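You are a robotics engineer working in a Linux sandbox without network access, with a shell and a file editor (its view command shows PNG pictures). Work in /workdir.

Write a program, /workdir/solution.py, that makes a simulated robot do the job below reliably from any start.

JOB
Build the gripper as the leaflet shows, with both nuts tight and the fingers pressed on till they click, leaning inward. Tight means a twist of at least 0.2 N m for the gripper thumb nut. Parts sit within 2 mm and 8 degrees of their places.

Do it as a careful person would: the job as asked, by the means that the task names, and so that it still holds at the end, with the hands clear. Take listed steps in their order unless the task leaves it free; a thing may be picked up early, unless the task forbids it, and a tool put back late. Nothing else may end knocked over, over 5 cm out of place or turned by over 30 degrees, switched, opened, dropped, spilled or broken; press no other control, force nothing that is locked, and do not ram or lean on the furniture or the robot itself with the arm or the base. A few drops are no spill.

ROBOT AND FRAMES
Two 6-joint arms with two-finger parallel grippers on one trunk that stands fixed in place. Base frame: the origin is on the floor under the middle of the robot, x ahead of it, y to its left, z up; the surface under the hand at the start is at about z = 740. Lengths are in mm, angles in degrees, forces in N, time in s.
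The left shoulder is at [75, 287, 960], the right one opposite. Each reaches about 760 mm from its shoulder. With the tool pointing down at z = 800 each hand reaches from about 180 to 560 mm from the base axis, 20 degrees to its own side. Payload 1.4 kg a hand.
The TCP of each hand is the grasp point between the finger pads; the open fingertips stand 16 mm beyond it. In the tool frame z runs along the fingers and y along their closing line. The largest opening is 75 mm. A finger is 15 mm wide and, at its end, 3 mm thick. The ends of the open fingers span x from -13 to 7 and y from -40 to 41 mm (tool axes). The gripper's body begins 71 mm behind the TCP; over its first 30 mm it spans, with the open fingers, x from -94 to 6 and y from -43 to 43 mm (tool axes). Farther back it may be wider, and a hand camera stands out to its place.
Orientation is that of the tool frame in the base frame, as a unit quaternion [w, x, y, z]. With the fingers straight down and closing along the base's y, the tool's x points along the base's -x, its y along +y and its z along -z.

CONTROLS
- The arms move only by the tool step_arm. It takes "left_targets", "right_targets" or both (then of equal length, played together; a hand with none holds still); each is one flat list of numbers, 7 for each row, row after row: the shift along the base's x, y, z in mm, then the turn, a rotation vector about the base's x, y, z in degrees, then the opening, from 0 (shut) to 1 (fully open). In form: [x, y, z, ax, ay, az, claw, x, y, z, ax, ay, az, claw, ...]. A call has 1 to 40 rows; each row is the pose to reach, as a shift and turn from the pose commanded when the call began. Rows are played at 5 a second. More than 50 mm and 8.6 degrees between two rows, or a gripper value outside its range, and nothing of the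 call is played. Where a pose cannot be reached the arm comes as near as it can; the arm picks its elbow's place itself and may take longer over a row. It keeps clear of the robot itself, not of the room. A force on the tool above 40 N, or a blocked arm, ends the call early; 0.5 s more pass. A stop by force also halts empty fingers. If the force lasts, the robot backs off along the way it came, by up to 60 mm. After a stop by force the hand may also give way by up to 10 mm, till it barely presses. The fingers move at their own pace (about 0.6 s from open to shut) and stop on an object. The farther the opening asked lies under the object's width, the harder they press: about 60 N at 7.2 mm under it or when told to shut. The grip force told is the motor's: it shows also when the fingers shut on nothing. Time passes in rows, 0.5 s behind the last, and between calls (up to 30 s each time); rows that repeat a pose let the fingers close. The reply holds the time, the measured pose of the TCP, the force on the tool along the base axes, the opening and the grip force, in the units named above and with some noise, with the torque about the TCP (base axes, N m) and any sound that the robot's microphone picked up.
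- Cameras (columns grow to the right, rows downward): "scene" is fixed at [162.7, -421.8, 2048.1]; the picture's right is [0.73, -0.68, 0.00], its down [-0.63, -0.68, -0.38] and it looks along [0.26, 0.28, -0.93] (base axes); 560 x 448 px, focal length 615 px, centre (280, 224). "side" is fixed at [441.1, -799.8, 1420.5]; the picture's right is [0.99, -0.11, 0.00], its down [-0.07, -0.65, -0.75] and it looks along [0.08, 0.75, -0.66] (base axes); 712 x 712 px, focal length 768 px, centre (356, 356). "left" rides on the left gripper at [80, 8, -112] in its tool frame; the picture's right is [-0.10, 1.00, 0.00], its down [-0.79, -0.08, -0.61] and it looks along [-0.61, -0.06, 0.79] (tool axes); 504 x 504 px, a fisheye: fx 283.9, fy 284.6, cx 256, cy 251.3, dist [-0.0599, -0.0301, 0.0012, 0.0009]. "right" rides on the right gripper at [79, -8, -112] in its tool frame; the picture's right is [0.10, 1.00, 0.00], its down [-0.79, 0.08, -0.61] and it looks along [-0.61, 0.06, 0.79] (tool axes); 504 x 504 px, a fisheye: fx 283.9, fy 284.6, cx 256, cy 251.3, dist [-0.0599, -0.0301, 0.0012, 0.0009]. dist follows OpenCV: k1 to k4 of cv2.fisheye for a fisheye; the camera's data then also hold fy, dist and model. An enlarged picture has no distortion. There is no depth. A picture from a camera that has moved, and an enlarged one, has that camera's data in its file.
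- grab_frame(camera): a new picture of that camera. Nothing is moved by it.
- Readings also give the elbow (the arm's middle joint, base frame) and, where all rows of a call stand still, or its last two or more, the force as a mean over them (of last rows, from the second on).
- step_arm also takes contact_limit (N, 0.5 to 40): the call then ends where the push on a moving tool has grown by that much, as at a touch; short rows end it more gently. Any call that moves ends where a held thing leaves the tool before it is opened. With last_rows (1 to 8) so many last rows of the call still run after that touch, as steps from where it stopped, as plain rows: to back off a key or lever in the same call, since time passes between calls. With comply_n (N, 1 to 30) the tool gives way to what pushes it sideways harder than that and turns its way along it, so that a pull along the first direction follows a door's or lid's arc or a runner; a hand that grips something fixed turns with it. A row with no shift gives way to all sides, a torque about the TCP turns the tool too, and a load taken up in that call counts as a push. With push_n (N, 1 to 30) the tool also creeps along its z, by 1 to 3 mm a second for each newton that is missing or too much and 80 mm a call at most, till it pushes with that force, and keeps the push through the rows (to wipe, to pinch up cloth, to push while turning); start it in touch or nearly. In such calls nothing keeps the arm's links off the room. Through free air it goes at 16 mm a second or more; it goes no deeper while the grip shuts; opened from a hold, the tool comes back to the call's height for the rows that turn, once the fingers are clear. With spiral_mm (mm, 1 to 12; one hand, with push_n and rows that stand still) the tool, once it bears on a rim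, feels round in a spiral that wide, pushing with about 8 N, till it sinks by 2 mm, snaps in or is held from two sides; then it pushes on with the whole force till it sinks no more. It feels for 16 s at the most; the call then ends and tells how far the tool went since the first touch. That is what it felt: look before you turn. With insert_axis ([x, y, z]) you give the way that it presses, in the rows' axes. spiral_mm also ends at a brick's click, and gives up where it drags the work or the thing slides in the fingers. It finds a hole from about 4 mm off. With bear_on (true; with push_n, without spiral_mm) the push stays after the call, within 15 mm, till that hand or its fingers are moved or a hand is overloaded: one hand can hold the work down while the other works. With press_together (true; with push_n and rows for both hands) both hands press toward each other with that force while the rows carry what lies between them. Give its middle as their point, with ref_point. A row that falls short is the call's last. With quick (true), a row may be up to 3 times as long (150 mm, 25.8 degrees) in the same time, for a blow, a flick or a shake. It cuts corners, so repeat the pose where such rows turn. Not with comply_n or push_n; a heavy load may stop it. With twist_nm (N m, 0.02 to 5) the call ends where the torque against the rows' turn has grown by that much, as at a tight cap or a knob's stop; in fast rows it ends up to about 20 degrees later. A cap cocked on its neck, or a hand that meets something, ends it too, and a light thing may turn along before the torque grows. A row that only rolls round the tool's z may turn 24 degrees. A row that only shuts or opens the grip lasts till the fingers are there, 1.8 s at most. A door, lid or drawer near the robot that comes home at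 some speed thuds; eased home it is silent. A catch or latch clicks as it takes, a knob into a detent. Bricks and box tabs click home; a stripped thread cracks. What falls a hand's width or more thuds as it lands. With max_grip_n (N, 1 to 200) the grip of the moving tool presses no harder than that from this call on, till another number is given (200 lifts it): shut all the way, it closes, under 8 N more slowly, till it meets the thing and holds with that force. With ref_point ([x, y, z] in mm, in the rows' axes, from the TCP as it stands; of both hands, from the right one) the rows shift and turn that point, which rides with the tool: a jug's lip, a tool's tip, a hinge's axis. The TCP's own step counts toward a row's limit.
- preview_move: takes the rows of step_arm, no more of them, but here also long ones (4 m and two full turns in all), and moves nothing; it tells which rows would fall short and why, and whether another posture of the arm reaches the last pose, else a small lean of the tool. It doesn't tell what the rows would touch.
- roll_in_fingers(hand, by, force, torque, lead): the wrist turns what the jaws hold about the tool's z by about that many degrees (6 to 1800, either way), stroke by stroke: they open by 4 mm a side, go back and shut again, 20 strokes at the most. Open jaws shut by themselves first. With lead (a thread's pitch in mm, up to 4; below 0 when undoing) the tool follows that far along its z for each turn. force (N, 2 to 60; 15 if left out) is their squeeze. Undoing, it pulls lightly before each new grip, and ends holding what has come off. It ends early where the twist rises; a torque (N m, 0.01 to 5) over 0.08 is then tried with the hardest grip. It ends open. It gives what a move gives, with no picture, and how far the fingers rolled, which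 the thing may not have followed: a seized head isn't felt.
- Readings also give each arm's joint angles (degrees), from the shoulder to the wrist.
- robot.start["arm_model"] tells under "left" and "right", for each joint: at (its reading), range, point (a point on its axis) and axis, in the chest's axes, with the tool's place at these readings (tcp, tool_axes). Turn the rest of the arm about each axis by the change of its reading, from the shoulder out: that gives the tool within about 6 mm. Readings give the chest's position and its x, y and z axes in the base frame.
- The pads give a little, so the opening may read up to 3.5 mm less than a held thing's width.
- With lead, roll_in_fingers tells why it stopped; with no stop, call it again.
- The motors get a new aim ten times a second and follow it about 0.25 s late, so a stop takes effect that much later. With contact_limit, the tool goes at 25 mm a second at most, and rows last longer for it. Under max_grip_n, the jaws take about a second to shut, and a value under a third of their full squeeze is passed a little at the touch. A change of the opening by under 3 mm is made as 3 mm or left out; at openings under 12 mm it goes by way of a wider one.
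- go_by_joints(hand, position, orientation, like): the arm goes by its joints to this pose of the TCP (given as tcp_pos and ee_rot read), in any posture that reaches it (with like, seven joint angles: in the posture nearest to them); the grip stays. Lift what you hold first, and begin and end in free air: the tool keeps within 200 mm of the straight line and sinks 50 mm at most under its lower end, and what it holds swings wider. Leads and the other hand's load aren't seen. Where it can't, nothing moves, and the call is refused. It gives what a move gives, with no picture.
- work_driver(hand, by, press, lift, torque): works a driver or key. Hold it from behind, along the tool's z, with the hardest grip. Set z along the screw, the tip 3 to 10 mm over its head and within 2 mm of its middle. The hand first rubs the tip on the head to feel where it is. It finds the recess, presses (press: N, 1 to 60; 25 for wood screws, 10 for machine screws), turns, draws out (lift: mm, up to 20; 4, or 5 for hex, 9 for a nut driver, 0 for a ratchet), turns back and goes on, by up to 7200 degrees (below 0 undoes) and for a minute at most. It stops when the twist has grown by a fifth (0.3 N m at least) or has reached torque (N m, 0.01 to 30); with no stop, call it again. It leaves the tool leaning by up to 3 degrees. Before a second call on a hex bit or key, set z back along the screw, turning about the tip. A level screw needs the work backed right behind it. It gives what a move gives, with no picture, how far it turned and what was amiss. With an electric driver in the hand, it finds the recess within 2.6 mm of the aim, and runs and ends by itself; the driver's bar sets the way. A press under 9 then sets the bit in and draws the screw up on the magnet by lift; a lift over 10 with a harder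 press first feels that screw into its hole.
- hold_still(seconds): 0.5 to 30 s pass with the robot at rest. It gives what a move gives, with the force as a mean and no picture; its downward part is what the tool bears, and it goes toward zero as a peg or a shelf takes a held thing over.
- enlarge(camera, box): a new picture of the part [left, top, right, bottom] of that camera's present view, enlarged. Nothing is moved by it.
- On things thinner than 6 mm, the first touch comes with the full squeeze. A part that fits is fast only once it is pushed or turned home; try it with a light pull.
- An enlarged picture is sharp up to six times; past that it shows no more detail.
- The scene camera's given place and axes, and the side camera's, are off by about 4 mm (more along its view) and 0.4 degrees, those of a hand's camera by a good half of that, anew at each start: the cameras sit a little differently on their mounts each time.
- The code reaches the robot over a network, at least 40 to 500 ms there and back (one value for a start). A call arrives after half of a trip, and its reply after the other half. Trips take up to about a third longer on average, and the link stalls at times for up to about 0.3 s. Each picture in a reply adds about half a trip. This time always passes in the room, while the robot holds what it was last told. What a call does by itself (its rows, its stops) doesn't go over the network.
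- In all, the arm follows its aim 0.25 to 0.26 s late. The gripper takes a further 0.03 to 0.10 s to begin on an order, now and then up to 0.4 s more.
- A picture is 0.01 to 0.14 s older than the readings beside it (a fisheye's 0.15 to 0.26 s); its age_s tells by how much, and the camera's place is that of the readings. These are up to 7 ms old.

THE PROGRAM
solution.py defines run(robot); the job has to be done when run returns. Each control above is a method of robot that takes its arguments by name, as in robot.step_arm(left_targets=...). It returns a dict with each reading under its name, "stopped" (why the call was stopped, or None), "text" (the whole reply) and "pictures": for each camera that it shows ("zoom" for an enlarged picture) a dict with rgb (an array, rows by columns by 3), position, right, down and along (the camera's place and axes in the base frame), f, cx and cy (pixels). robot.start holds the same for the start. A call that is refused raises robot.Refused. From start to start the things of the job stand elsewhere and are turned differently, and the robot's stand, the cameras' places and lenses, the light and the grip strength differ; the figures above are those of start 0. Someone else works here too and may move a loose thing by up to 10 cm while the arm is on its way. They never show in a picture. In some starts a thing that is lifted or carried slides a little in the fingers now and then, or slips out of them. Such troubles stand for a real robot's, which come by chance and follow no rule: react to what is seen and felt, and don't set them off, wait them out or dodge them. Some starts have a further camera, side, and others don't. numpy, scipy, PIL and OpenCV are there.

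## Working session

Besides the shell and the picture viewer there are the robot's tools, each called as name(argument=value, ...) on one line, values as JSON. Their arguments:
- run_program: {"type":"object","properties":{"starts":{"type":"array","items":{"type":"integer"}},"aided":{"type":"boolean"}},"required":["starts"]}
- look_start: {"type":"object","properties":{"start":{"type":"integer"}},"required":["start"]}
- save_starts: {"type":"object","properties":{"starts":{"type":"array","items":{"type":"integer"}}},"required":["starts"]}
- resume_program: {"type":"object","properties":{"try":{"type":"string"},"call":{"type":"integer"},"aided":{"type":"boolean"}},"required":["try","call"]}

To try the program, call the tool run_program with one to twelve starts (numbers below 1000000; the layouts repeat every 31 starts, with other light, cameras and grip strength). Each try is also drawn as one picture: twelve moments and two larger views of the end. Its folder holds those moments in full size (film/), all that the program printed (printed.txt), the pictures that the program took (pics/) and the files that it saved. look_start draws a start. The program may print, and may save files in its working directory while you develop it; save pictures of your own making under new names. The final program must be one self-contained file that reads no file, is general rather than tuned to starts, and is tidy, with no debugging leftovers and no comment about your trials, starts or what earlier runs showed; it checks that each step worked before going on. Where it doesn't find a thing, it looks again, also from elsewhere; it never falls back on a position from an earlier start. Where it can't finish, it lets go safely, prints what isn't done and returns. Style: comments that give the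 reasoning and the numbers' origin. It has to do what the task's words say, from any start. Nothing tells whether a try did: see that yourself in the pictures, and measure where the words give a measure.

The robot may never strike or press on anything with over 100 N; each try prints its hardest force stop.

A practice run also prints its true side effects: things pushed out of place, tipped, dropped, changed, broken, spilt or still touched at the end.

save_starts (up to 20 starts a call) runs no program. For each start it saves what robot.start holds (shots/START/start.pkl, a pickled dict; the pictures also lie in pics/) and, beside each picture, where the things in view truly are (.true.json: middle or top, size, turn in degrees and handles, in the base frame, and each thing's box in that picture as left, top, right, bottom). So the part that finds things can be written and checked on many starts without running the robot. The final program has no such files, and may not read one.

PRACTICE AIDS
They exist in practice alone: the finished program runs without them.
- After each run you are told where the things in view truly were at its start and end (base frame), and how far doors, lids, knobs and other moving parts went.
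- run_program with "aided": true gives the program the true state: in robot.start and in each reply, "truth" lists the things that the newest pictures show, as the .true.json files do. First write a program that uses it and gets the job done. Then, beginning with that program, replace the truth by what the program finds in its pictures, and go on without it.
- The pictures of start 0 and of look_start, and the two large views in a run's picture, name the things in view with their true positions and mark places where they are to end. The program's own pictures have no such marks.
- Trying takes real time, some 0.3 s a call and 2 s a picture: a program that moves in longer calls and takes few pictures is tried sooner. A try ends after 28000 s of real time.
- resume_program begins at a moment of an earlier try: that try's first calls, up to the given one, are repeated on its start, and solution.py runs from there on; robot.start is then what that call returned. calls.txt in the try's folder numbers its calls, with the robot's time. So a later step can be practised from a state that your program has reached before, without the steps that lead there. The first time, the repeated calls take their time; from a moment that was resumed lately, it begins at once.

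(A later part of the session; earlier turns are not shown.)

```bash
cd /workdir; cat src/e_kin.py src/f_belief.py src/g_arm.py
```

```text
from d_parts import *
# ---------------------------------------------------------------------------------------------
# The arm's kinematics as its motors read it, from robot.start["arm_model"]
# ---------------------------------------------------------------------------------------------
JOINTS = [0, 1, 3, 4, 5, 6]      # the third of the seven listed joints is fixed


class Chain:
    """Base yaw, three parallel pitch joints, a wrist swing and a roll."""

    def __init__(self, start, hand):
        model = start["arm_model"][hand]
        chest = np.array(start["chest position"], float).round()
        self.at = np.array(model["at"], float)[JOINTS]
        self.limits = np.array(model["range"], float)[JOINTS]
        self.points = np.array(model["point"], float)[JOINTS] + chest
        self.axes = unit(np.array(model["axis"], float)[JOINTS])
        turn = Rotation.from_matrix(np.array(model["tool_axes"]).T).as_matrix()
        self.tool = pose(model["tcp"] + chest, turn)
        self.shoulder = np.r_[self.points[0, :2], self.points[1, 2]]
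        self.wrist = self.points[5] + self.axes[5] * (self.axes[5] @ (self.points[4] - self.points[5]))

    def links(self, q, flaws=np.zeros((7, 6))):
        """The poses of the six links (on their joints, with the base's axes at the start) and of
        the tool. flaws displaces each of them."""
        motion, out = np.eye(4), []
        for j in range(6):
            turn = rot(flaws[j, 3:]) @ rot(self.axes[j] * (q[j] - self.at[j]))
            out.append(motion @ pose(self.points[j] + flaws[j, :3]))
            motion = out[-1] @ pose(-turn @ self.points[j], turn)
        return out + [motion @ self.tool @ displaced(flaws[6])]

    def forward(self, q):
        return self.links(q)[-1]

    def jacobian(self, links, at):
        """How the frame at moves, in its own axes, for each degree of a joint."""
        back = inv(at)
        return np.stack([carried(back @ link)[:, 3:] @ axis
                         for link, axis in zip(links, self.axes)], 1)

    def inverse(self, tools):
        """For one tool pose or many: the joint angles, with the elbow up, and how far the elbow
        is bent (0 where the pose is out of reach)."""
        up, pitch, swing, roll = self.axes[[0, 1, 4, 5]]
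        motion = tools @ inv(self.tool)
        wrist = motion[..., :3, :3] @ self.wrist + motion[..., :3, 3] - self.shoulder
        ahead = np.cross(pitch, Z)
        heading = np.arctan2(wrist[..., 1], wrist[..., 0])
        ahead_now = np.stack([np.cos(heading), np.sin(heading), 0 * heading], -1)
        roll_now = motion[..., :3, :3] @ roll
        aside = np.sum(roll_now * np.cross(Z, ahead_now), -1)
        swung = (np.arcsin(np.clip(aside, -1, 1)) - np.arcsin(roll @ pitch)) \
            * np.sign(np.cross(swing, roll) @ pitch)

        # In the arm's plane, points are complex numbers and a pitch is a factor of length 1.
        def in_plane(v, ahead=ahead):
            return np.sum(v * ahead, -1) - 1j * v[..., 2]

        upper, elbow, lower = (in_plane(p - self.shoulder) for p in self.points[1:4])
        pitched = in_plane(roll_now, ahead_now) / in_plane(roll)
        pitched = pitched / np.maximum(np.abs(pitched), 1e-9)
        span = in_plane(wrist, ahead_now) - pitched * in_plane(self.wrist - self.points[3]) - upper
        a, b = elbow - upper, lower - elbow
        bend = np.arccos(np.clip((np.abs(span) ** 2 - abs(a) ** 2 - abs(b) ** 2)
                                 / (2 * abs(a * b)), -1, 1))
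        at_elbow = bend - np.angle(b / a)
        at_shoulder = np.angle(span / (a + b * np.exp(1j * at_elbow)))
        swing_now = pitched * in_plane(swing)
        swing_now = swing_now.real[..., None] * ahead_now - swing_now.imag[..., None] * Z
        rolled = motion[..., :3, :3] @ swing
        changes = [(heading - np.arctan2(ahead[1], ahead[0])) * up[2], at_shoulder, at_elbow,
                   np.angle(pitched) - at_shoulder - at_elbow, swung,
                   np.arctan2(np.sum(np.cross(swing_now, rolled) * roll_now, -1),
                              np.sum(swing_now * rolled, -1))]
        middle = self.limits.mean(1)
        return wrap(self.at + np.degrees(np.stack(changes, -1)) - middle) + middle, np.degrees(bend)


from e_kin import *
# ---------------------------------------------------------------------------------------------
# What is known only roughly (the arms' flaws, the cameras' mounts, the things' places) is held in
# one extended Kalman filter, so that every picture improves all that it bears on.
# ---------------------------------------------------------------------------------------------
class Belief:
    def __init__(self):
        self.mean, self.cov = np.zeros(0), np.zeros((0, 0))

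    def add(self, doubt):
        """Makes room for more unknowns and tells where they are."""
        first = len(self.mean)
        self.mean, self.cov = np.r_[self.mean, np.zeros(len(doubt))], block_diag(self.cov, doubt)
        return slice(first, len(self.mean))

    def fade(self, span, kept, doubt):
        """Some unknowns have drifted: a share of their values is kept, and doubt is added."""
        kept = np.broadcast_to(kept, len(doubt))
        self.mean[span] *= kept
        self.cov[span] *= kept[:, None]
        self.cov[:, span] *= kept
        self.cov[span, span] += doubt

    def learn(self, relation, noise, fit):
        """Takes in a fit. relation() gives the expected pose in the camera's frame and its rates."""
        before = self.mean.copy()
        for _ in range(3):
            where, rates = relation()
            doubt = rates @ self.cov @ rates.T + noise
            gain = self.cov @ np.linalg.solve(doubt, rates).T
            miss = gap(np.eye(4), inv(where) @ fit.where)
            self.mean = before + gain @ (miss + rates @ (self.mean - before))
        left = np.linalg.inv(np.linalg.inv(doubt) + fit.information)
        self.cov = self.cov - gain @ (doubt - left) @ gain.T
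        self.cov = (self.cov + self.cov.T) / 2


class Frame:
    """A pose that rides with a parent (None: the room) and is known within some doubt."""

    def __init__(self, belief, parent, local, doubt):
        self.belief, self.span = belief, belief.add(doubt)
        self.parent, self.nominal = parent, local

    def put(self, parent, local, doubt):
        self.parent, self.nominal = parent, local
        self.belief.fade(self.span, 0.0, doubt)

    def blur(self, doubt):
        self.belief.fade(self.span, 1.0, doubt)

    @property
    def local(self):
        return self.nominal @ displaced(self.belief.mean[self.span])

    @property
    def pose(self):
        return self.parent.pose @ self.local if self.parent else self.local

    def rates(self, at):
        """How a frame that rides with this one, and now lies at that pose, moves with the unknowns."""
        out = self.parent.rates(at) if self.parent else np.zeros((6, len(self.belief.mean)))
        out[:, self.span] += carried(inv(at) @ self.pose)
        return out


from f_belief import *
# ---------------------------------------------------------------------------------------------
# An arm: where its tool truly is, and how to get it to a true pose in spite of soft joints
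# ---------------------------------------------------------------------------------------------
class Trouble(Exception):
    """A step went wrong and has to be begun anew."""


class Slipped(Trouble):
    pass


WANDER = 0.04         # degrees: what the model of the flaws leaves unexplained in a joint
PLAY = 0.15           # degrees: the usual backlash to either side
ROW_MM, ROW_DEGREES = 30.0, 7.0


class Arm:
    def __init__(self, robot, hand, belief):
        self.robot, self.hand, self.belief = robot, hand, belief
        self.chain = Chain(robot.start, hand)
        self.side = 1 if hand == "left" else -1
        # The flaws, sized from camera views in many postures: each link is off by a millimetre or
        # two, each joint's zero by some degrees, and each joint sags under load and has backlash.
        links = [block_diag(doubts(1.3, 1.3, 1.3), doubts(0.3, 0.3, 0.3) + 3 ** 2 * np.outer(a, a))
                 for a in self.chain.axes]
        self.span = belief.add(block_diag(*links, doubts(1, 1, 1, 0.3, 0.3, 0.3),
                                          doubts(0.01, 0.1, 0.1, 0.4, 0.4, 0.4), doubts(*[PLAY] * 6)))
        self.wander = belief.add(doubts(*[WANDER] * 6))
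        self.lens = Picture(robot.start["pictures"][hand])
        self.mount = inv(self.chain.tool) @ self.lens.told
        self.camera = Frame(belief, self, self.mount, doubts(2.5, 2.5, 3, 0.3, 0.3, 0.3))
        self.q, self.aim = self.chain.at.copy(), self.chain.at.copy()
        self.slack = np.zeros(6)      # where each joint lies in its backlash, from -1 to 1
        self.width = self.opening = robot.start[hand + "_width"]
        self.held_width, self.load = None, 0.0
        self.reply = robot.start

    # ----- where the tool truly is

    def torques(self, q):
        """Gravity's torque on each joint in N m, from a rough guess of the links' masses in kg."""
        links = self.chain.links(q)
        at = [link[:3, 3] / 1000 for link in links]
        masses = [(1, (at[1] + at[2]) / 2, 1.5), (2, (at[2] + at[3]) / 2, 1.0), (3, at[4], 0.5),
                  (4, at[5], 0.4), (5, apply(links[6], [-44, 0, -90]) / 1000, 0.8), (5, at[6], self.load)]
        moments = np.array([sum(kg * (where - at[j]) for last, where, kg in masses if last >= j)
                            for j in range(6)])
        axes = np.array([link[:3, :3] @ axis for link, axis in zip(links, self.chain.axes)])
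        return np.sum(np.cross(moments, -9.81 * Z) * axes, 1)

    def links(self, q):
        flaws = self.belief.mean[self.span].reshape(9, 6)
        extra = flaws[7] * self.torques(q) + flaws[8] * self.slack + self.belief.mean[self.wander]
        return self.chain.links(q + extra, flaws[:7])

    @property
    def pose(self):
        return self.links(self.q)[-1]

    def rates(self, at):
        links, back = self.links(self.q), inv(at)
        joints = self.chain.jacobian(links, at)
        out = np.zeros((6, len(self.belief.mean)))
        out[:, self.span] = np.hstack([carried(back @ link) for link in links]
                                      + [joints * self.torques(self.q), joints * self.slack])
        out[:, self.wander] = joints
        return out

    @property
    def offsets(self):
        """By how many degrees the joints truly stand beyond their readings."""
        return self.chain.inverse(self.pose)[0] - self.q

    def joints_for(self, tool):
        """The readings at which the tool is truly at that pose, or as near as the arm gets."""
        q = self.chain.inverse(tool)[0] - self.offsets
        low, high = (self.chain.limits + [1.5, -1.5]).T
        low[2] = 21      # the elbow is straight at 14 degrees
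        for _ in range(4):
            q = np.clip(q, low, high)
            links = self.links(q)
            weights = np.array([1, 1, 1, 4, 4, 4.0])
            rates = self.chain.jacobian(links, links[-1]) * weights[:, None]
            miss = gap(np.eye(4), inv(links[-1]) @ tool) * weights
            q = q + np.linalg.solve(rates.T @ rates + 0.001 * np.eye(6), rates.T @ miss)
        return np.clip(q, low, high)

    def strain(self, tools, offsets=None):
        """A cost for tool poses near the end of the arm's reach or of a joint; inf beyond."""
        q, bend = self.chain.inverse(tools)
        offsets = self.offsets if offsets is None else offsets
        q, bend = q - offsets, np.minimum(bend, bend - offsets[2])
        room = np.minimum(q - self.chain.limits[:, 0], self.chain.limits[:, 1] - q).min(-1)
        cost = np.maximum(34 - bend, 0) / 3 + np.maximum(14 - room, 0) / 3
        # Folded up tighter than 135 degrees, the hand nears the arm's own base.
        return np.where((bend > 16) & (bend < 135) & (room > 5), cost, np.inf)

    def take_joints(self, q):
        change = q - self.q
        self.q = q
        self.slack = np.clip(self.slack - change / PLAY, -1, 1)
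        kept = np.exp(-np.abs(change) / 6 - norm(change) / 30)
        self.belief.fade(self.wander, kept, doubts(*WANDER * np.sqrt(1 - kept ** 2)))

    def read(self, reply):
        """The joint angles come rounded to 0.1 degree; the TCP's reading makes them finer."""
        self.reply, self.width = reply, reply[self.hand + "_width"]
        w, x, y, z = reply[self.hand + "_ee_rot"]
        told = pose(reply[self.hand + "_tcp_pos"], Rotation.from_quat([x, y, z, w]).as_matrix())
        q = np.array(reply[self.hand + "_joint angles"], float)[JOINTS]
        links = self.chain.links(q)
        weights = 1 / np.array([0.08, 0.08, 0.08, 0.05, 0.05, 0.05])
        rates = self.chain.jacobian(links, links[-1]) * weights[:, None]
        miss = gap(np.eye(4), inv(links[-1]) @ told) * weights
        self.take_joints(q + np.linalg.solve(rates.T @ rates + np.eye(6) / 0.04 ** 2, rates.T @ miss))

    def shoot(self, box=None):
        """A picture from the hand's camera, enlarged if a box is given."""
        if box is None:
            picture = Picture(self.robot.grab_frame(camera=self.hand)["pictures"][self.hand])
        else:
            picture = Picture(self.robot.enlarge(camera=self.hand, box=box)["pictures"]["zoom"])
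        q, bend = self.chain.inverse(picture.told @ inv(self.mount))
        if bend > 20:
            self.take_joints(q)
        return picture

    # ----- moving

    def play(self, aims, opening=None, pace=1.0, rest=0, **options):
        """Leads the joints' aim through these, in rows as long as pace allows, and rests some rows."""
        if opening is not None:
            self.opening = float(np.clip(opening, 0, MOST_OPENING))
        path = [self.aim]
        for aim in aims:
            start = path[-1]
            tools = [self.chain.forward(start + (aim - start) * s) for s in (0, 0.25, 0.5, 0.75, 1)]
            longest = max(max(norm(g[:3]) / ROW_MM, norm(g[3:]) / ROW_DEGREES)
                          for g in map(gap, tools, tools[1:]))
            count = max(1, int(np.ceil(4 * longest / pace)))
            path += [start + (aim - start) * (k + 1) / count for k in range(count)]
        path = path[1:] + path[-1:] * rest
        for first in range(0, len(path), 40):
            rows, origin = path[first:first + 40], self.chain.forward(self.aim)
            targets = [float(v) for q in rows
                       for v in (*gap(origin, self.chain.forward(q)), self.opening / MOST_OPENING)]
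            self.read(self.robot.step_arm(**{self.hand + "_targets": targets}, **options))
            self.aim = self.q.copy() if self.reply["stopped"] else rows[-1]
            # The pads give by up to 3.5 mm.
            if self.held_width and self.width < max(self.held_width - 5, self.held_width / 4):
                raise Slipped("it slipped out of the fingers")
            if self.reply["stopped"]:
                raise Trouble(f"the {self.hand} arm was stopped: {self.reply['stopped']}")

    def follow(self, tools, **options):
        """Moves the aim as the tool would have to move, which keeps the lead that the joints'
        friction takes up."""
        self.play([self.aim + self.joints_for(tool) - self.q for tool in tools], **options)

    def glide(self, tool, **options):
        """To a true pose along a straight line."""
        start = self.pose
        way = gap(start, tool)
        count = int(np.ceil(max(norm(way[:3]) / 12, norm(way[3:]) / 5, 1)))
        self.follow([moved(start, way * (k + 1) / count) for k in range(count)], **options)

    def miss(self, tool):
        """What is left to a pose. Turns under 0.3 degrees are let be: the wrist sticks that much."""
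        way = gap(self.pose, tool)
        way[3:] -= np.clip(way[3:], -0.3, 0.3)
        return way

    def settle(self, tool, within=0.5, tries=7):
        """Corrects the aim until the readings say that the tool is there; in height, three times
        as much may be left."""
        for _ in range(tries):
            way = self.miss(tool)
            if norm(way[:3] * [1, 1, 1 / 3]) < within and norm(way[3:]) < within:
                return
            self.glide(moved(self.pose, way))

    def lower(self, tool, step=1.5, steer=0.6, patience=4.0):
        """Goes straight down to a pose in short steps, or till the tool bears on something.

        Force readings drown in the joints' friction, so a touch is told by the aim running ahead:
        free, the tool does at least half of each step. Returns by how many mm the aim is pressed
        beyond the touch (about 1 N each), or 0."""
        pressed = 0.0
        while pressed < patience:
            here, way = self.pose, self.miss(tool)
            if way[2] > -0.3:
                return 0.0
            down = min(step if pressed < 1.5 else 1.5, 0.4 - way[2])
            self.follow([moved(here, np.r_[steer * way[:2], -down, steer / 2 * way[3:]])])
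            pressed = max(0.0, pressed + down - 2.5 * max(here[2, 3] - self.pose[2, 3], -0.1))
        return pressed

    def circle(self, radius, twist=0.0):
        """Leads the aim once round a level circle and back, rocking it about the upright."""
        here = self.pose
        sizes = [0.6] + [1.0] * 9 + [0.6, 0.0]
        angles = np.radians(45 * np.arange(len(sizes)))
        self.follow([moved(here, size * np.r_[radius * np.cos(a), radius * np.sin(a), 0, 0, 0,
                                              twist * np.sin(1.5 * a)]) for size, a in zip(sizes, angles)])

    def open(self, opening):
        self.held_width, self.load = None, 0.0
        self.play([self.aim], opening, rest=1, max_grip_n=200)

    def shut(self, force):
        self.play([self.aim], 0, rest=2, max_grip_n=force)
```

```bash
cd /workdir; cat src/h_grasp.py src/i_scene.py src/j_plan.py
```

```text
from g_arm import *
# ---------------------------------------------------------------------------------------------
# How each part can be held, how it can lie, and which of its poses look and fit alike
# ---------------------------------------------------------------------------------------------
MAT_Z = 740.0
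LEANS = (0, 4, -4, 7, -7, 10, -10)


def turns(count, flip=False):
    about_z = [level(0, 0, 0, 360 * k / count) for k in range(count)]
    return about_z + [p @ pose(Z * flip, rot(X * 180)) for p in about_z if flip]


class Kind:
    """A kind of part. Each hold is (point between two faces, closing axis, width, depths that the
    jaws' ends may reach beyond that point, leans of the closing axis, cost). force is the grip in N,
    tilt the most that the tool may be off the upright when the part is built in."""

    def __init__(self, name, alike, weight_at, force, tilt, holds):
        self.name, self.shape, self.alike = name, SHAPES[name], np.array(alike)
        self.weight_at, self.force, self.tilt, self.holds = np.array(weight_at, float), force, tilt, holds
        self.is_round = len(alike) >= 16
        self._grasps = self._rests = None

    @property
    def grasps(self):
        """Tool poses in the part's frame, with their widths, costs, pinched points, and for each
        the two grasps that come 10 degrees further round (itself where there is none)."""
        if self._grasps is None:
            found, numbers = [], {}
            for hold, (point, axis, width, depths, leans, cost) in enumerate(self.holds):
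                first = -Z if abs(axis @ Z) < 0.5 else X
                for side, depth, lean, step in product((1, -1), depths, leans, range(36)):
                    along = rot(axis * 10 * step) @ first
                    turn = np.c_[np.cross(side * axis, along), side * axis, along]
                    straight = pose(point - turn @ [PAD_X, 0, JAW_END - depth], turn)
                    # With a lean, the higher jaw still has to reach that depth.
                    deeper = width / 2 * abs(np.tan(np.radians(lean)))
                    tool = turned(straight, turn[:, 0] * lean, np.array(point, float))
                    tool = shifted(tool, tool[:3, 2] * deeper)
                    if clearance(hand_shapes(straight, width + 7), [(self.shape, np.eye(4))], 2) >= 1.5:
                        numbers[hold, side, depth, lean, step] = len(found)
                        found.append((tool, width, cost + abs(lean) / 2 + depths.index(depth), point))
            beside = [[numbers.get((*key[:4], (key[4] + by) % 36), number) for by in (-1, 1)]
                      for key, number in numbers.items()]
            self._grasps = [np.array(column, float) for column in zip(*found)] + [np.array(beside)]
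        return self._grasps

    @property
    def rests(self):
        """The poses in which it lies still on z = 0, with its weight over the origin; upright first."""
        if self._rests is None:
            corners, self._rests = self.shape.corners, []
            downs = [-Z, Z] + ([X] if self.is_round else list(Solid(corners).normals))
            for down in downs:
                lie = Rotation.align_vectors([-Z], [down])[0].as_matrix()
                points = (corners - self.weight_at) @ lie.T
                foot = points[points[:, 2] < points[:, 2].min() + 0.05, :2]
                rolls = self.is_round and down is X
                if not rolls and (np.linalg.matrix_rank(foot - foot[0], 0.1) < 2
                                  or ConvexHull(foot).equations[:, 2].max() > 0.12 * points[:, 2].min()):
                    continue
                known = [(rest @ self.alike)[:, 2, :3] for rest in self._rests]
                if not any((ups @ lie[2]).max() > 0.999 for ups in known):
                    self._rests.append(pose(-lie @ self.weight_at - Z * points[:, 2].min(), lie))
        return self._rests


BETWEEN_TEETH = rot(Z * 11.25) @ Y
KINDS = {kind.name: kind for kind in (
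    Kind("body", turns(1), (0, 0, 22), 60, 35,
         [((0, 0, 26), Y, 58, (9, 5), LEANS, 0)]),
    Kind("servo", turns(1), (0, 0, 18), 30, 20,
         [((0, 0, 31), Y, 20, (3.5,), (0,), 0), ((0, 0, 31), X, 40, (3.5,), (0,), 3),
          ((0, 0, 19), Y, 20, (5,), (0,), 2), ((0, 0, 19), X, 40, (5,), (0,), 3)]),
    Kind("spacer", turns(24, 12), (0, 0, 6), 25, 20,
         [((0, 0, 6), Y, 16, (3.5, 2), (0,), 0)]),
    Kind("frame", turns(2), (0, 0, 7), 40, 20,
         [((0, 0, 10), Y, 58, (6, 2), LEANS, 0)]
         + [((0, y, 13), Y, 6.6, (4.5,), LEANS, 2) for y in (-25.7, 25.7)]),
    Kind("pinion", turns(16, 10), (0, 0, 5), 25, 20,
         [((0, 0, 5), BETWEEN_TEETH, 26.5, (2.5, 1), (0,), 0)]),
    Kind("slider", turns(1), (-13, 10, 8), 30, 20,
         [((0, 0, 25), Y, 12, (4.5,), (0,), 0), ((0, 0, 25), X, 10.8, (4.5,), (0,), 0),
          ((0, 7, 5), Y, 30, (2.5,), (0,), 4), ((-22, 18, 5), Z, 10, (2,), (0,), 4)]),
    Kind("cover", turns(2), (0, 0, 2.9), 40, 10,
         [((0, 0, 2.9), Y, 58, (1.6,), LEANS, 0)]
         + [((x, y, 2.9), Y, 21.5, (4, 1.6), LEANS, 2) for x in (-26.8, 26.8) for y in (-18.25, 18.25)]),
    Kind("nut", turns(24), (0, 0, 8), 30, 1,
         [((0, 0, 9), Y, 25.3, (4.5,), (0,), 0)]),
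    Kind("finger", turns(1), (-3, 0, 22), 50, 20,
         [((-5, 0, 28), Y, 20, (8,), (0,), 0), ((-8, 0, 47), X, 6, (8, 4.5), (0,), 1),
          ((0, 0, 10), X, 18, (5,), (0,), 3)]),
    Kind("tip", turns(2), (0, 0, 14), 20, 20,
         [((0, 0, 16), Y, 20.8, (8, 4), (0,), 0), ((0, 0, 16), X, 13, (8, 4), (0,), 1)]),
)}


from h_grasp import *
# ---------------------------------------------------------------------------------------------
# The things on the table, and how they are measured with a camera
# ---------------------------------------------------------------------------------------------
TRAY_FLOOR = 4.0
RIM = Shape([box(-120, 120, -125, 125, 0, 12)], [box(-116, 116, -121, 121, -1, 13)], pitch=4)
# Room kept free round the leaflet, which leans back 30 degrees behind the trays, and the robot's stand.
KEEP_OUT = [(Shape([Solid([[x, y, z] for x, z in ((688, 740), (900, 740), (900, 1105))
                           for y in (-600, 600)])], pitch=60), np.eye(4)),
            (Shape([box(-100, 170, -600, 600, 700, 800)], pitch=60), np.eye(4))]


class NotSeen(Trouble):
    pass


class Thing(Frame):
    """A part or a tray. Its parent is None (it lies loose), an arm, or the body it is built into."""

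    def __init__(self, belief, name, place, doubt):
        super().__init__(belief, None, place, doubt)
        self.name, self.shape, self.kind = name, SHAPES[name], KINDS.get(name)

    def sliding(self, mm, degrees):
        """The doubt of a thing that lies flat: it may be shifted and turned, but not tipped."""
        is_spinning = self.kind and self.kind.is_round and self.name != "pinion"
        axes = carried(pose(turn=self.pose[:3, :3].T))
        doubt = axes @ doubts(mm, mm, 0.05, 0.05, 0.05, degrees) @ axes.T
        return doubt * np.outer(*[[1, 1, 1, 1, 1, 0.001 if is_spinning else 1]] * 2) + 1e-6 * np.eye(6)

    def lay(self, place, mm, degrees):
        self.put(None, place, np.eye(6))
        self.put(None, place, self.sliding(mm, degrees))


class Scene:
    def __init__(self, robot):
        self.robot, self.belief = robot, Belief()
        self.arms = [Arm(robot, hand, self.belief) for hand in ("left", "right")]
        self.things, self.trays = [], []

    def add(self, name, place, mm, degrees):
        thing = Thing(self.belief, name, place, np.eye(6))
        thing.lay(place, mm, degrees)
        (self.trays if name == "tray" else self.things).append(thing)
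        return thing

    def children(self, parent):
        return [thing for thing in self.things if thing.parent is parent]

    def floor(self, point):
        """The height of what a loose thing lies on there."""
        for tray in self.trays:
            if np.all(np.abs(apply(inv(tray.pose), point)[:2]) < tray.shape.half[:2]):
                return MAT_Z + TRAY_FLOOR
        return MAT_Z

    def obstacles(self, *but):
        return ([(thing.shape, thing.pose) for thing in self.things if thing not in but]
                + [(RIM, tray.pose) for tray in self.trays] + KEEP_OUT)

    def relation(self, camera, thing):
        """The pose of the thing's middle in the camera's frame, and its rates."""
        at = thing.pose @ pose(thing.shape.middle)
        return inv(camera.pose) @ at, thing.rates(at) - camera.rates(at)

    def zoom(self, arm, points):
        """A picture from the hand that is filled by these points of the room."""
        lens = arm.lens
        pixels = np.clip(lens.project(apply(inv(arm.camera.pose), points)), 60, lens.size - 60)
        half = np.clip(np.ptp(pixels, axis=0).max() / 2 + 14, 42, 190)
        middle = np.clip((pixels.min(0) + pixels.max(0)) / 2, half + 40, lens.size - half - 40)
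        return arm.shoot([float(round(v)) for v in (*(middle - half), *(middle + half))])

    def measure(self, camera, pictures, thing, company=(), stray=None, least=0.3, loose=0.0):
        """Fits a thing, with others that keep their places to it within loose mm, and learns from
        that. stray is the doubt of a jump that it may have made. Returns the fit, or None."""
        where, rates = self.relation(camera, thing)
        to_camera = inv(camera.pose)
        parts = [(t.shape, inv(where) @ to_camera @ t.pose) for t in (thing, *company)]
        screens = [(t.shape, t.pose) for t in self.things if t is not thing and t not in company]
        if camera.parent:
            screens += hand_shapes(camera.parent.pose, camera.parent.width)[:-1]
        screens = [(shape, to_camera @ place) for shape, place in screens]
        # The shapes are true to about 0.12 mm, which a small thing turns into much doubt about its
        # distance and its angles.
        error = 0.12 + loose
        size = max(norm(apply(place, shape.middle)) + shape.radius for shape, place in parts)
        view = unit(inv(where)[:3, 3])
        noise = block_diag(error ** 2 * (np.eye(3) + np.outer(view, view) * (norm(where[:3, 3]) / size / 2) ** 2),
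                           np.degrees(error / size) ** 2 * np.eye(3))
        doubt = rates @ self.belief.cov @ rates.T + noise
        fit = locate(pictures, where, parts, screens, doubt, np.zeros(3))
        jumped = False
        if stray is not None:
            wider = doubt + rates[:, thing.span] @ stray @ rates[:, thing.span].T
            other = locate(pictures, where, parts, screens, wider, np.zeros(3))
            jumped = other.quality > fit.quality + 0.04
            fit = other if jumped else fit
        if fit.quality < least or fit.count < 12:
            return None
        if jumped:
            thing.blur(stray)
        self.belief.learn(lambda: self.relation(camera, thing), noise, fit)
        return fit

    def calibrate_mount(self, arm):
        """Finds how the hand's camera sits, from the open jaws in its picture."""
        tool = Frame(self.belief, arm, np.eye(4), 1e-9 * np.eye(6))
        tool.shape = Shape([box(-1, 1, -1, 1, -1, 1)])
        jaws = hand_shapes(np.eye(4), arm.width)[:2]
        ends = apply(arm.pose, [[0, y * (arm.width / 2 + 8), z] for y in (-1, 1) for z in (16, -35)])
        pictures = [self.zoom(arm, ends)]
        where, rates = self.relation(arm.camera, tool)
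        noise = doubts(0.15, 0.1, 0.15, 0.1, 0.1, 0.1)
        screens = [(Shape([box(-94, 10, -62, 62, -250, -48)], pitch=60), where)]
        fit = locate(pictures, where, jaws, screens, rates @ self.belief.cov @ rates.T + noise, np.zeros(3))
        if fit.quality > 0.3:
            self.belief.learn(lambda: self.relation(arm.camera, tool), noise, fit)
        return fit


from i_scene import *
# ---------------------------------------------------------------------------------------------
# Planning: which hand takes a part how, and where it is put down on the way if it has to be
# regripped, turned over or passed to the other hand
# ---------------------------------------------------------------------------------------------
TRANSFER_COST = 12.0      # in the units of Arm.strain
SPOTS = [(x, side * y) for side in (1, -1) for x, y in ((330, 175), (290, 270), (340, 340))] \
    + [(470, 0), (235, 0)]
HAND_CORNERS = np.vstack([apply(place, shape.corners) for shape, place in hand_shapes(np.eye(4), 0)])
ON_JAW = np.arange(len(HAND_CORNERS)) < len(HAND_CORNERS) - len(PALM.corners) - len(CAMERA_ARM.corners)


def lowest(tools, openings):
    """The height of the hand's lowest corner, and of its lowest corner behind the jaws' ends."""
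    up = tools[..., 2, :3]
    heights = up @ HAND_CORNERS.T - np.abs(up[..., 1:2]) * np.asarray(openings)[..., None] / 2 * ON_JAW
    heights = heights + tools[..., 2, 3:]
    return heights.min(-1), heights[..., HAND_CORNERS[:, 2] < -40].min(-1)


def tilt_of(tools):
    return np.degrees(np.arccos(np.clip(-tools[..., 2, 2], -1, 1)))


def way_out(tool):
    """Up, as nearly as the jaws can go without rubbing on what lies between them."""
    return unit(Z - tool[:3, 1] * tool[2, 1])


def posture_costs(arm, tools, widths, floor, rise, most_tilt=62):
    """What it costs to grip at these tool poses and to rise from there; inf where it can't be done."""
    costs = np.full(tools.shape[:-2], np.inf)
    ends, backs = lowest(tools, np.minimum(widths + 8, MOST_OPENING))
    tilts = tilt_of(tools)
    fine = (ends > floor + 0.9) & (backs > floor + 5) & (tilts < most_tilt + 0.5)
    raised = tools[fine]
    raised[:, 2, 3] += rise
    offsets = arm.offsets
    costs[fine] = (np.maximum(arm.strain(tools[fine], offsets), arm.strain(raised, offsets))
                   + tilts[fine] / 15 + np.maximum(floor + 2.2 - ends[fine], 0)
                   + np.maximum(floor + 12 - backs[fine], 0) / 3)
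    return costs


def best_opening(tool, width, obstacles):
    """The opening that leaves the most room to both the part and its neighbours, and that room."""
    margins = [min(margin, (MOST_OPENING - width) / 2) for margin in (8, 5.5, 3.5, 2.5)]
    room, margin = -np.inf, None
    for trial in margins:
        if min(trial, 6) > room:
            left = min(trial, clearance(hand_shapes(tool, width + 2 * trial), obstacles, 6))
            room, margin = max((room, margin), (left, trial), key=lambda pair: pair[0])
    return width + 2 * margin, room


def crowding(tool, width, obstacles):
    room = best_opening(tool, width, obstacles)[1]
    return np.inf if room < 0.8 else 1.5 * max(4.5 - room, 0) + 4 * max(2 - room, 0)


class Transfer:
    """One pick and place. alike is the turn that makes the thing's pose the one meant here; goal
    is the number of the goal that is reached, or None if the thing is only laid down, at place."""

    def __init__(self, arm, alike, grasp, width, pinch, goal, place, cost):
        self.arm, self.alike, self.grasp, self.width, self.pinch = arm, alike, grasp, width, pinch
        self.goal, self.place, self.cost = goal, place, cost


def waypoints(scene, thing, finishing):
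    """For each arm and grasp: the least cost of going on by way of a free spot on the mat, and the
    pose in which the part is then let go. finishing is the cost of going straight to the goal."""
    kind = thing.kind
    grasps, widths, costs, _, beside = kind.grasps
    others = scene.obstacles(thing)
    room = Shape([cylinder(0, 0, 2 * max(kind.shape.radius, 45) + 20, 0, 60)], pitch=10)
    spots = [p for p in SPOTS if clearance([(room, level(*p, MAT_Z))], others, 1) > 0]
    # A round part on its side might roll away, so it is only ever stood on an end.
    rests = [rest for rest in kind.rests if not kind.is_round or abs(rest[2, 2]) > 0.9]
    places = np.array([level(*spot, MAT_Z, yaw) @ rest
                       for spot in spots for rest in rests for yaw in range(0, 360, 15)])
    tools = places[:, None] @ grasps
    at = np.array([posture_costs(arm, tools, widths, MAT_Z, 30) for arm in scene.arms])
    # A part that is let go 10 degrees off its rest drops onto it; some can't be turned over otherwise.
    choices = np.c_[np.arange(len(grasps)), beside]
    onward = np.full(finishing.shape, np.inf)
    for _ in range(3):
        rest_of_way = (at + (costs + np.minimum(finishing, onward))[:, None]).min((0, 2)) + TRANSFER_COST
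        total = at + rest_of_way[:, None]
        tipped = total.min(1)[:, choices] + [0, 8, 8]
        onward = tipped.min(2)
    used = choices[np.arange(len(grasps)), tipped.argmin(2)]
    where = np.take_along_axis(total.argmin(1), used, 1)
    return onward, tools[where, used] @ np.linalg.inv(grasps)


def plan(scene, thing, goals, rise):
    """The first transfer of the cheapest way to one of the goals, which are entered from rise mm
    above. None if there is no way."""
    kind, arms = thing.kind, scene.arms
    grasps, widths, costs, pinches, _ = kind.grasps
    others = scene.obstacles(thing)
    picks, puts = (thing.pose @ kind.alike)[:, None] @ grasps, np.array(goals)[:, None] @ grasps
    floor = scene.floor(apply(thing.pose, thing.shape.middle))
    picking = np.array([posture_costs(arm, picks, widths, floor, 25) for arm in arms]) + costs
    putting = np.array([posture_costs(arm, puts, widths, MAT_Z, rise + 15, kind.tilt) for arm in arms])
    putting += tilt_of(puts) / 8
    known = {}

    def checked(costs_of_arms, tools, which, grasp):
        """Adds the cost of nearness to other things, which takes time, and so only when asked."""
        key = (id(tools), which, grasp)
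        if key in known:
            return True
        known[key] = crowding(tools[which, grasp], widths[grasp], others)
        costs_of_arms[:, which, grasp] += known[key]
        return False

    def cheapest(onward):
        while True:
            total = picking.min(1) + np.minimum(putting.min(1), onward)
            arm, grasp = np.unravel_index(total.argmin(), total.shape)
            if not np.isfinite(total[arm, grasp]):
                return None
            source, goal = picking[arm, :, grasp].argmin(), putting[arm, :, grasp].argmin()
            if putting[arm, goal, grasp] > onward[arm, grasp]:
                goal = None
            if checked(picking, picks, source, grasp) and (goal is None or checked(putting, puts, goal, grasp)):
                return total[arm, grasp], arm, source, grasp, goal

    best, places = cheapest(np.full((2, len(grasps)), np.inf)), None
    if best is None or best[0] > TRANSFER_COST + 4:
        for arm, goal, grasp in np.argwhere(putting < putting.min() + 8)[:400]:
            checked(putting, puts, goal, grasp)
        onward, places = waypoints(scene, thing, putting.min(1))
        best = cheapest(onward)
    if best is None:
        return None
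    cost, arm, source, grasp, goal = best
    return Transfer(arms[arm], kind.alike[source], grasps[grasp], widths[grasp], pinches[grasp], goal,
                    places[arm, grasp] if goal is None else goals[goal], cost)


def within_reach(arm, tool):
    """The pose, drawn toward the shoulder as far as the elbow needs."""
    for _ in range(30):
        if arm.chain.inverse(tool)[1] - max(arm.offsets[2], 0) > 17:
            break
        tool = shifted(tool, 5 * unit((arm.chain.shoulder - tool[:3, 3]) * [1, 1, 0]))
    return tool


def travel(scene, arm, tool, opening=None, pace=1.0):
    """From free air to free air: up no higher than needed, so that a part that slips falls gently,
    over by the joints, and down."""
    held = scene.children(arm)
    load = [(thing.shape, thing.local) for thing in held]
    obstacles = scene.obstacles(*held)
    tops = [apply(place, shape.corners)[:, 2].max() for shape, place in obstacles]
    width = max(arm.width, opening or 0)

    def room(at, enough):
        shapes = hand_shapes(at, width) + [(shape, at @ place) for shape, place in load]
        low = min(apply(place, shape.corners)[:, 2].min() for shape, place in shapes)
        near = [obstacle for obstacle, top in zip(obstacles, tops) if top > low - enough]
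        return min(low - MAT_Z - TRAY_FLOOR, clearance(shapes, near, enough))

    start = arm.pose
    lower, upper = sorted((start[2, 3], tool[2, 3]))
    for height in (lower, *(upper + 20 * np.arange(10))):
        ends = [within_reach(arm, shifted(p, Z * max(height - p[2, 3], 0))) for p in (start, tool)]
        first, last = (arm.joints_for(p) for p in ends)
        count = int(max(norm(gap(*ends)[:3]) / 12, np.abs(last - first).max() / 5)) + 2
        # At speed the tool strays some 8 mm from its path; near the ends it is slow and may have
        # less room.
        shares = sorted(np.linspace(0, 1, count + 1)[1:-1], key=lambda s: abs(s - 0.5))
        needs = [min(16, 7 + 3 * count * min(s, 1 - s)) for s in shares]
        if all(room(arm.links(first + (last - first) * s)[-1], need) >= need for s, need in zip(shares, needs)):
            break
    goal = arm.joints_for(tool)
    easing = [first + (last - first) * s for s in (0.5 / count, 1 - 0.5 / count)]
    arm.play([first, first, *easing, last, last, (last + goal) / 2, goal], opening, pace, rest=1)
```

```bash
cd /workdir; cat truth.py t4.py t5.py mont.py; ls runs; ls shots/0 shots/0/pics
```

```text
import sys; sys.path.insert(0,'/workdir/src')
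from a_geom import *
import json,glob
NAMES={'gripper body':'body','guide frame':'frame','slotted cover':'cover','servo motor':'servo','gripper thumb nut':'nut','rubber fingertip':'tip','brass spacer':'spacer','brass pinion':'pinion','toothed slider':'slider','gripper finger':'finger'}
MID={'slider':(-22,7,15.4),'finger':(-2.5,0,28.5)}
def all_truth(s):
    out={}
    for f in glob.glob('/workdir/shots/%d/pics/*.true.json'%(s%31)):
        for t in json.load(open(f))['things']: out[t['name'],tuple(t['centre'])]=t
    return list(out.values())
def true_pose(t):
    n=NAMES[t['name']]; R=rot(Z*t['yaw'])@(rot(X*90) if t['tilt']>45 else np.eye(3))
    p=pose(np.array(t['centre'])-R@MID.get(n,(0,0,0)),R)
    p[2,3]=t['foot_top_z'][0]+(10 if t['tilt']>45 else 0)
    return n,p
def fill(sc,truth,mm=1,deg=1):
    for t in truth:
        if t['name'] in NAMES: sc.add(*true_pose(t),mm,deg)
        elif 'tray' in t['name'] and not sc.trays:
            x,y=t['centre'][:2]; sc.add('tray',level(x,y,740,t['yaw']),mm,deg)
            sc.add('tray',level(550,y+(490 if 'finger' in t['name'] else -490),740,-90),10,2)
import sys; sys.path.insert(0,'src')
from j_plan import *
import pickle,json,time
from truth import *
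np.set_printoptions(precision=0,suppress=True,linewidth=170)
class R: pass
SL=[('servo',[level(-10,0,16)],24),('spacer',[level(66,0,40)],48),('spacer',[level(-66,0,40)],48),('frame',[level(0,0,52)],37),('pinion',[level(0,0,58)],11),('slider',[level(26,0,58)],11),('slider',[level(-26,0,58,180)],11),('cover',[level(0,0,68.6)],20),('nut',[level(66,0,74.6)],14),('nut',[level(-66,0,74.6)],14),('finger',[level(26,0,76)],13),('finger',[level(-26,0,76,180)],13),('tip',[level(18,0,112)],21),('tip',[level(-18,0,112)],21)]
for s in map(int,sys.argv[1:]):
    r=R(); r.start=pickle.load(open('shots/%d/start.pkl'%s,'rb')); sc=Scene(r)
    fill(sc,all_truth(s)); body=[t for t in sc.things if t.name=='body'][0]; out=[]; t0=time.time()
    def do(th,goals,rise):
        txt=th.name[:4]+':'
        for k in range(4):
            m=plan(sc,th,goals,rise)
            if m is None: txt+='NONE'; th.lay(goals[0],1,1); break
            tl=th.pose@m.alike@m.grasp
            txt+='%s%.0f(w%.0f t%.0f>%.0f)'%(m.arm.hand[0],m.cost,m.width,tilt_of(tl),tilt_of(m.place@m.grasp))
            p=m.place
            if m.goal is None:
                rest=max(th.kind.rests,key=lambda r:((r@th.kind.alike)[:,2,:3]@p[2,:3]).max()); ups=(rest@th.kind.alike)[:,2,:3]; up=ups[(ups@p[2,:3]).argmax()]
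                fix=Rotation.align_vectors([Z],[p[:3,:3]@up])[0].as_matrix(); p=pose(p[:3,3],fix@p[:3,:3]); p[2,3]+=740-apply(p,th.shape.corners)[:,2].min()
            th.lay(p,1,1)
            if m.goal is not None: break
        out.append(txt)
    do(body,[level(345,0,740,y) for y in(0,90,180,270)],10); out.append('yaw %.0f'%yaw_of(body.pose))
    for name,goals,rise in SL:
        th=[t for t in sc.things if t.name==name and t.parent is None][0]
        do(th,[body.pose@g@a for g in goals for a in th.kind.alike if a[2,2]>0],rise); th.put(body,inv(body.pose)@th.pose,np.eye(6))
    print(s,'%.0fs'%(time.time()-t0),' '.join(out))
import sys; sys.path.insert(0,'src')
from j_plan import *
import pickle
from truth import *
np.set_printoptions(precision=1,suppress=True,linewidth=170)
class R: pass
r=R(); r.start=pickle.load(open('shots/1/start.pkl','rb')); sc=Scene(r); fill(sc,all_truth(1))
for name,a in(('cover',1),('servo',0),('frame',0)):
    th=[t for t in sc.things if t.name==name][0]; arm=sc.arms[a]
    G,W,C,P,_=th.kind.grasps; T=(th.pose@th.kind.alike)[:,None]@G
    c=posture_costs(arm,T,W,744,25); q,b=arm.chain.inverse(T)
    print(name,th.pose[:3,3])
    for k in np.argsort((c+C).ravel())[:8]:
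        i,j=np.unravel_index(k,c.shape); print(c[i,j].round(1),C[j],W[j],P[j],'tilt',tilt_of(T[i,j]).round(),'bend',b[i,j].round(),q[i,j],best_opening(T[i,j],W[j],sc.obstacles(th)))
th=[t for t in sc.things if t.name=='cover'][0]; G,W,C,P,_=th.kind.grasps; print(np.unique(W,return_counts=True))
k=th.kind; point,axis,width=np.array([0,0,2.9]),Y,58
turn=np.c_[np.cross(axis,-Z),axis,-Z]; straight=pose(point - turn @ [PAD_X, 0, JAW_END - 1.6], turn)
for sh in hand_shapes(straight,65): print(clearance([sh],[(k.shape,np.eye(4))],10))
body=[t for t in sc.things if t.name=='body'][0]; body.lay(level(345,0,740),1,1)
goals=[body.pose@level(0,0,68.6)]; puts=np.array(goals)[:,None]@G
putting=np.array([posture_costs(arm, puts, W, MAT_Z, 35, 10) for arm in sc.arms]); print(putting.min(), np.isfinite(putting).sum())
on,pl=waypoints(sc,th,np.where(W>50,putting.min(1),np.inf)); print(on[:,W<50].min(1),on[:,W>50].min(1))
m=plan(sc,th,goals,20); print(m and vars(m))
for name,g in (('frame',level(0,0,52)),('pinion',level(0,0,58)),('slider',level(26,0,58))):
    t=[t for t in sc.things if t.name==name][0]; t.put(body,g,np.eye(6))
    k=np.where(W>50,putting.min((0,1)),np.inf).argmin(); print(name,best_opening(puts[0,k],58,sc.obstacles(th)))
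    m=plan(sc,th,goals,20); print(m and (m.cost,m.width,m.goal))
import cv2, numpy as np, sys
def montage(files, cols, out, scale=1.0, labels=None):
    ims=[cv2.imread(f) if isinstance(f,str) else f for f in files]
    h=max(i.shape[0] for i in ims); w=max(i.shape[1] for i in ims)
    rows=(len(ims)+cols-1)//cols
    M=np.zeros((rows*h,cols*w,3),np.uint8)
    for k,i in enumerate(ims):
        r,c=divmod(k,cols); M[r*h:r*h+i.shape[0],c*w:c*w+i.shape[1]]=i
        if labels: cv2.putText(M,str(labels[k]),(c*w+4,r*h+18),0,0.6,(255,0,255),2)
    if scale!=1: M=cv2.resize(M,None,fx=scale,fy=scale,interpolation=cv2.INTER_AREA)
    cv2.imwrite(out,M)
if __name__=='__main__':
    montage(sys.argv[4:],int(sys.argv[1]),sys.argv[3],float(sys.argv[2]),[f.split('/')[-1] for f in sys.argv[4:]])
001_start0
004_start0
005_start0
005_start11
005_start3
005_start8
006_start11
006_start40
007_start11
007_start38
008_start11
008_start38
009_start0
009_start11
009_start38
009_start5
shots/0:
pics
start.pkl

shots/0/pics:
000_left.json
000_left.png
000_left.true.json
000_right.json
000_right.png
000_right.true.json
000_scene.json
000_scene.png
000_scene.true.json
000_side.json
000_side.png
000_side.true.json
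```

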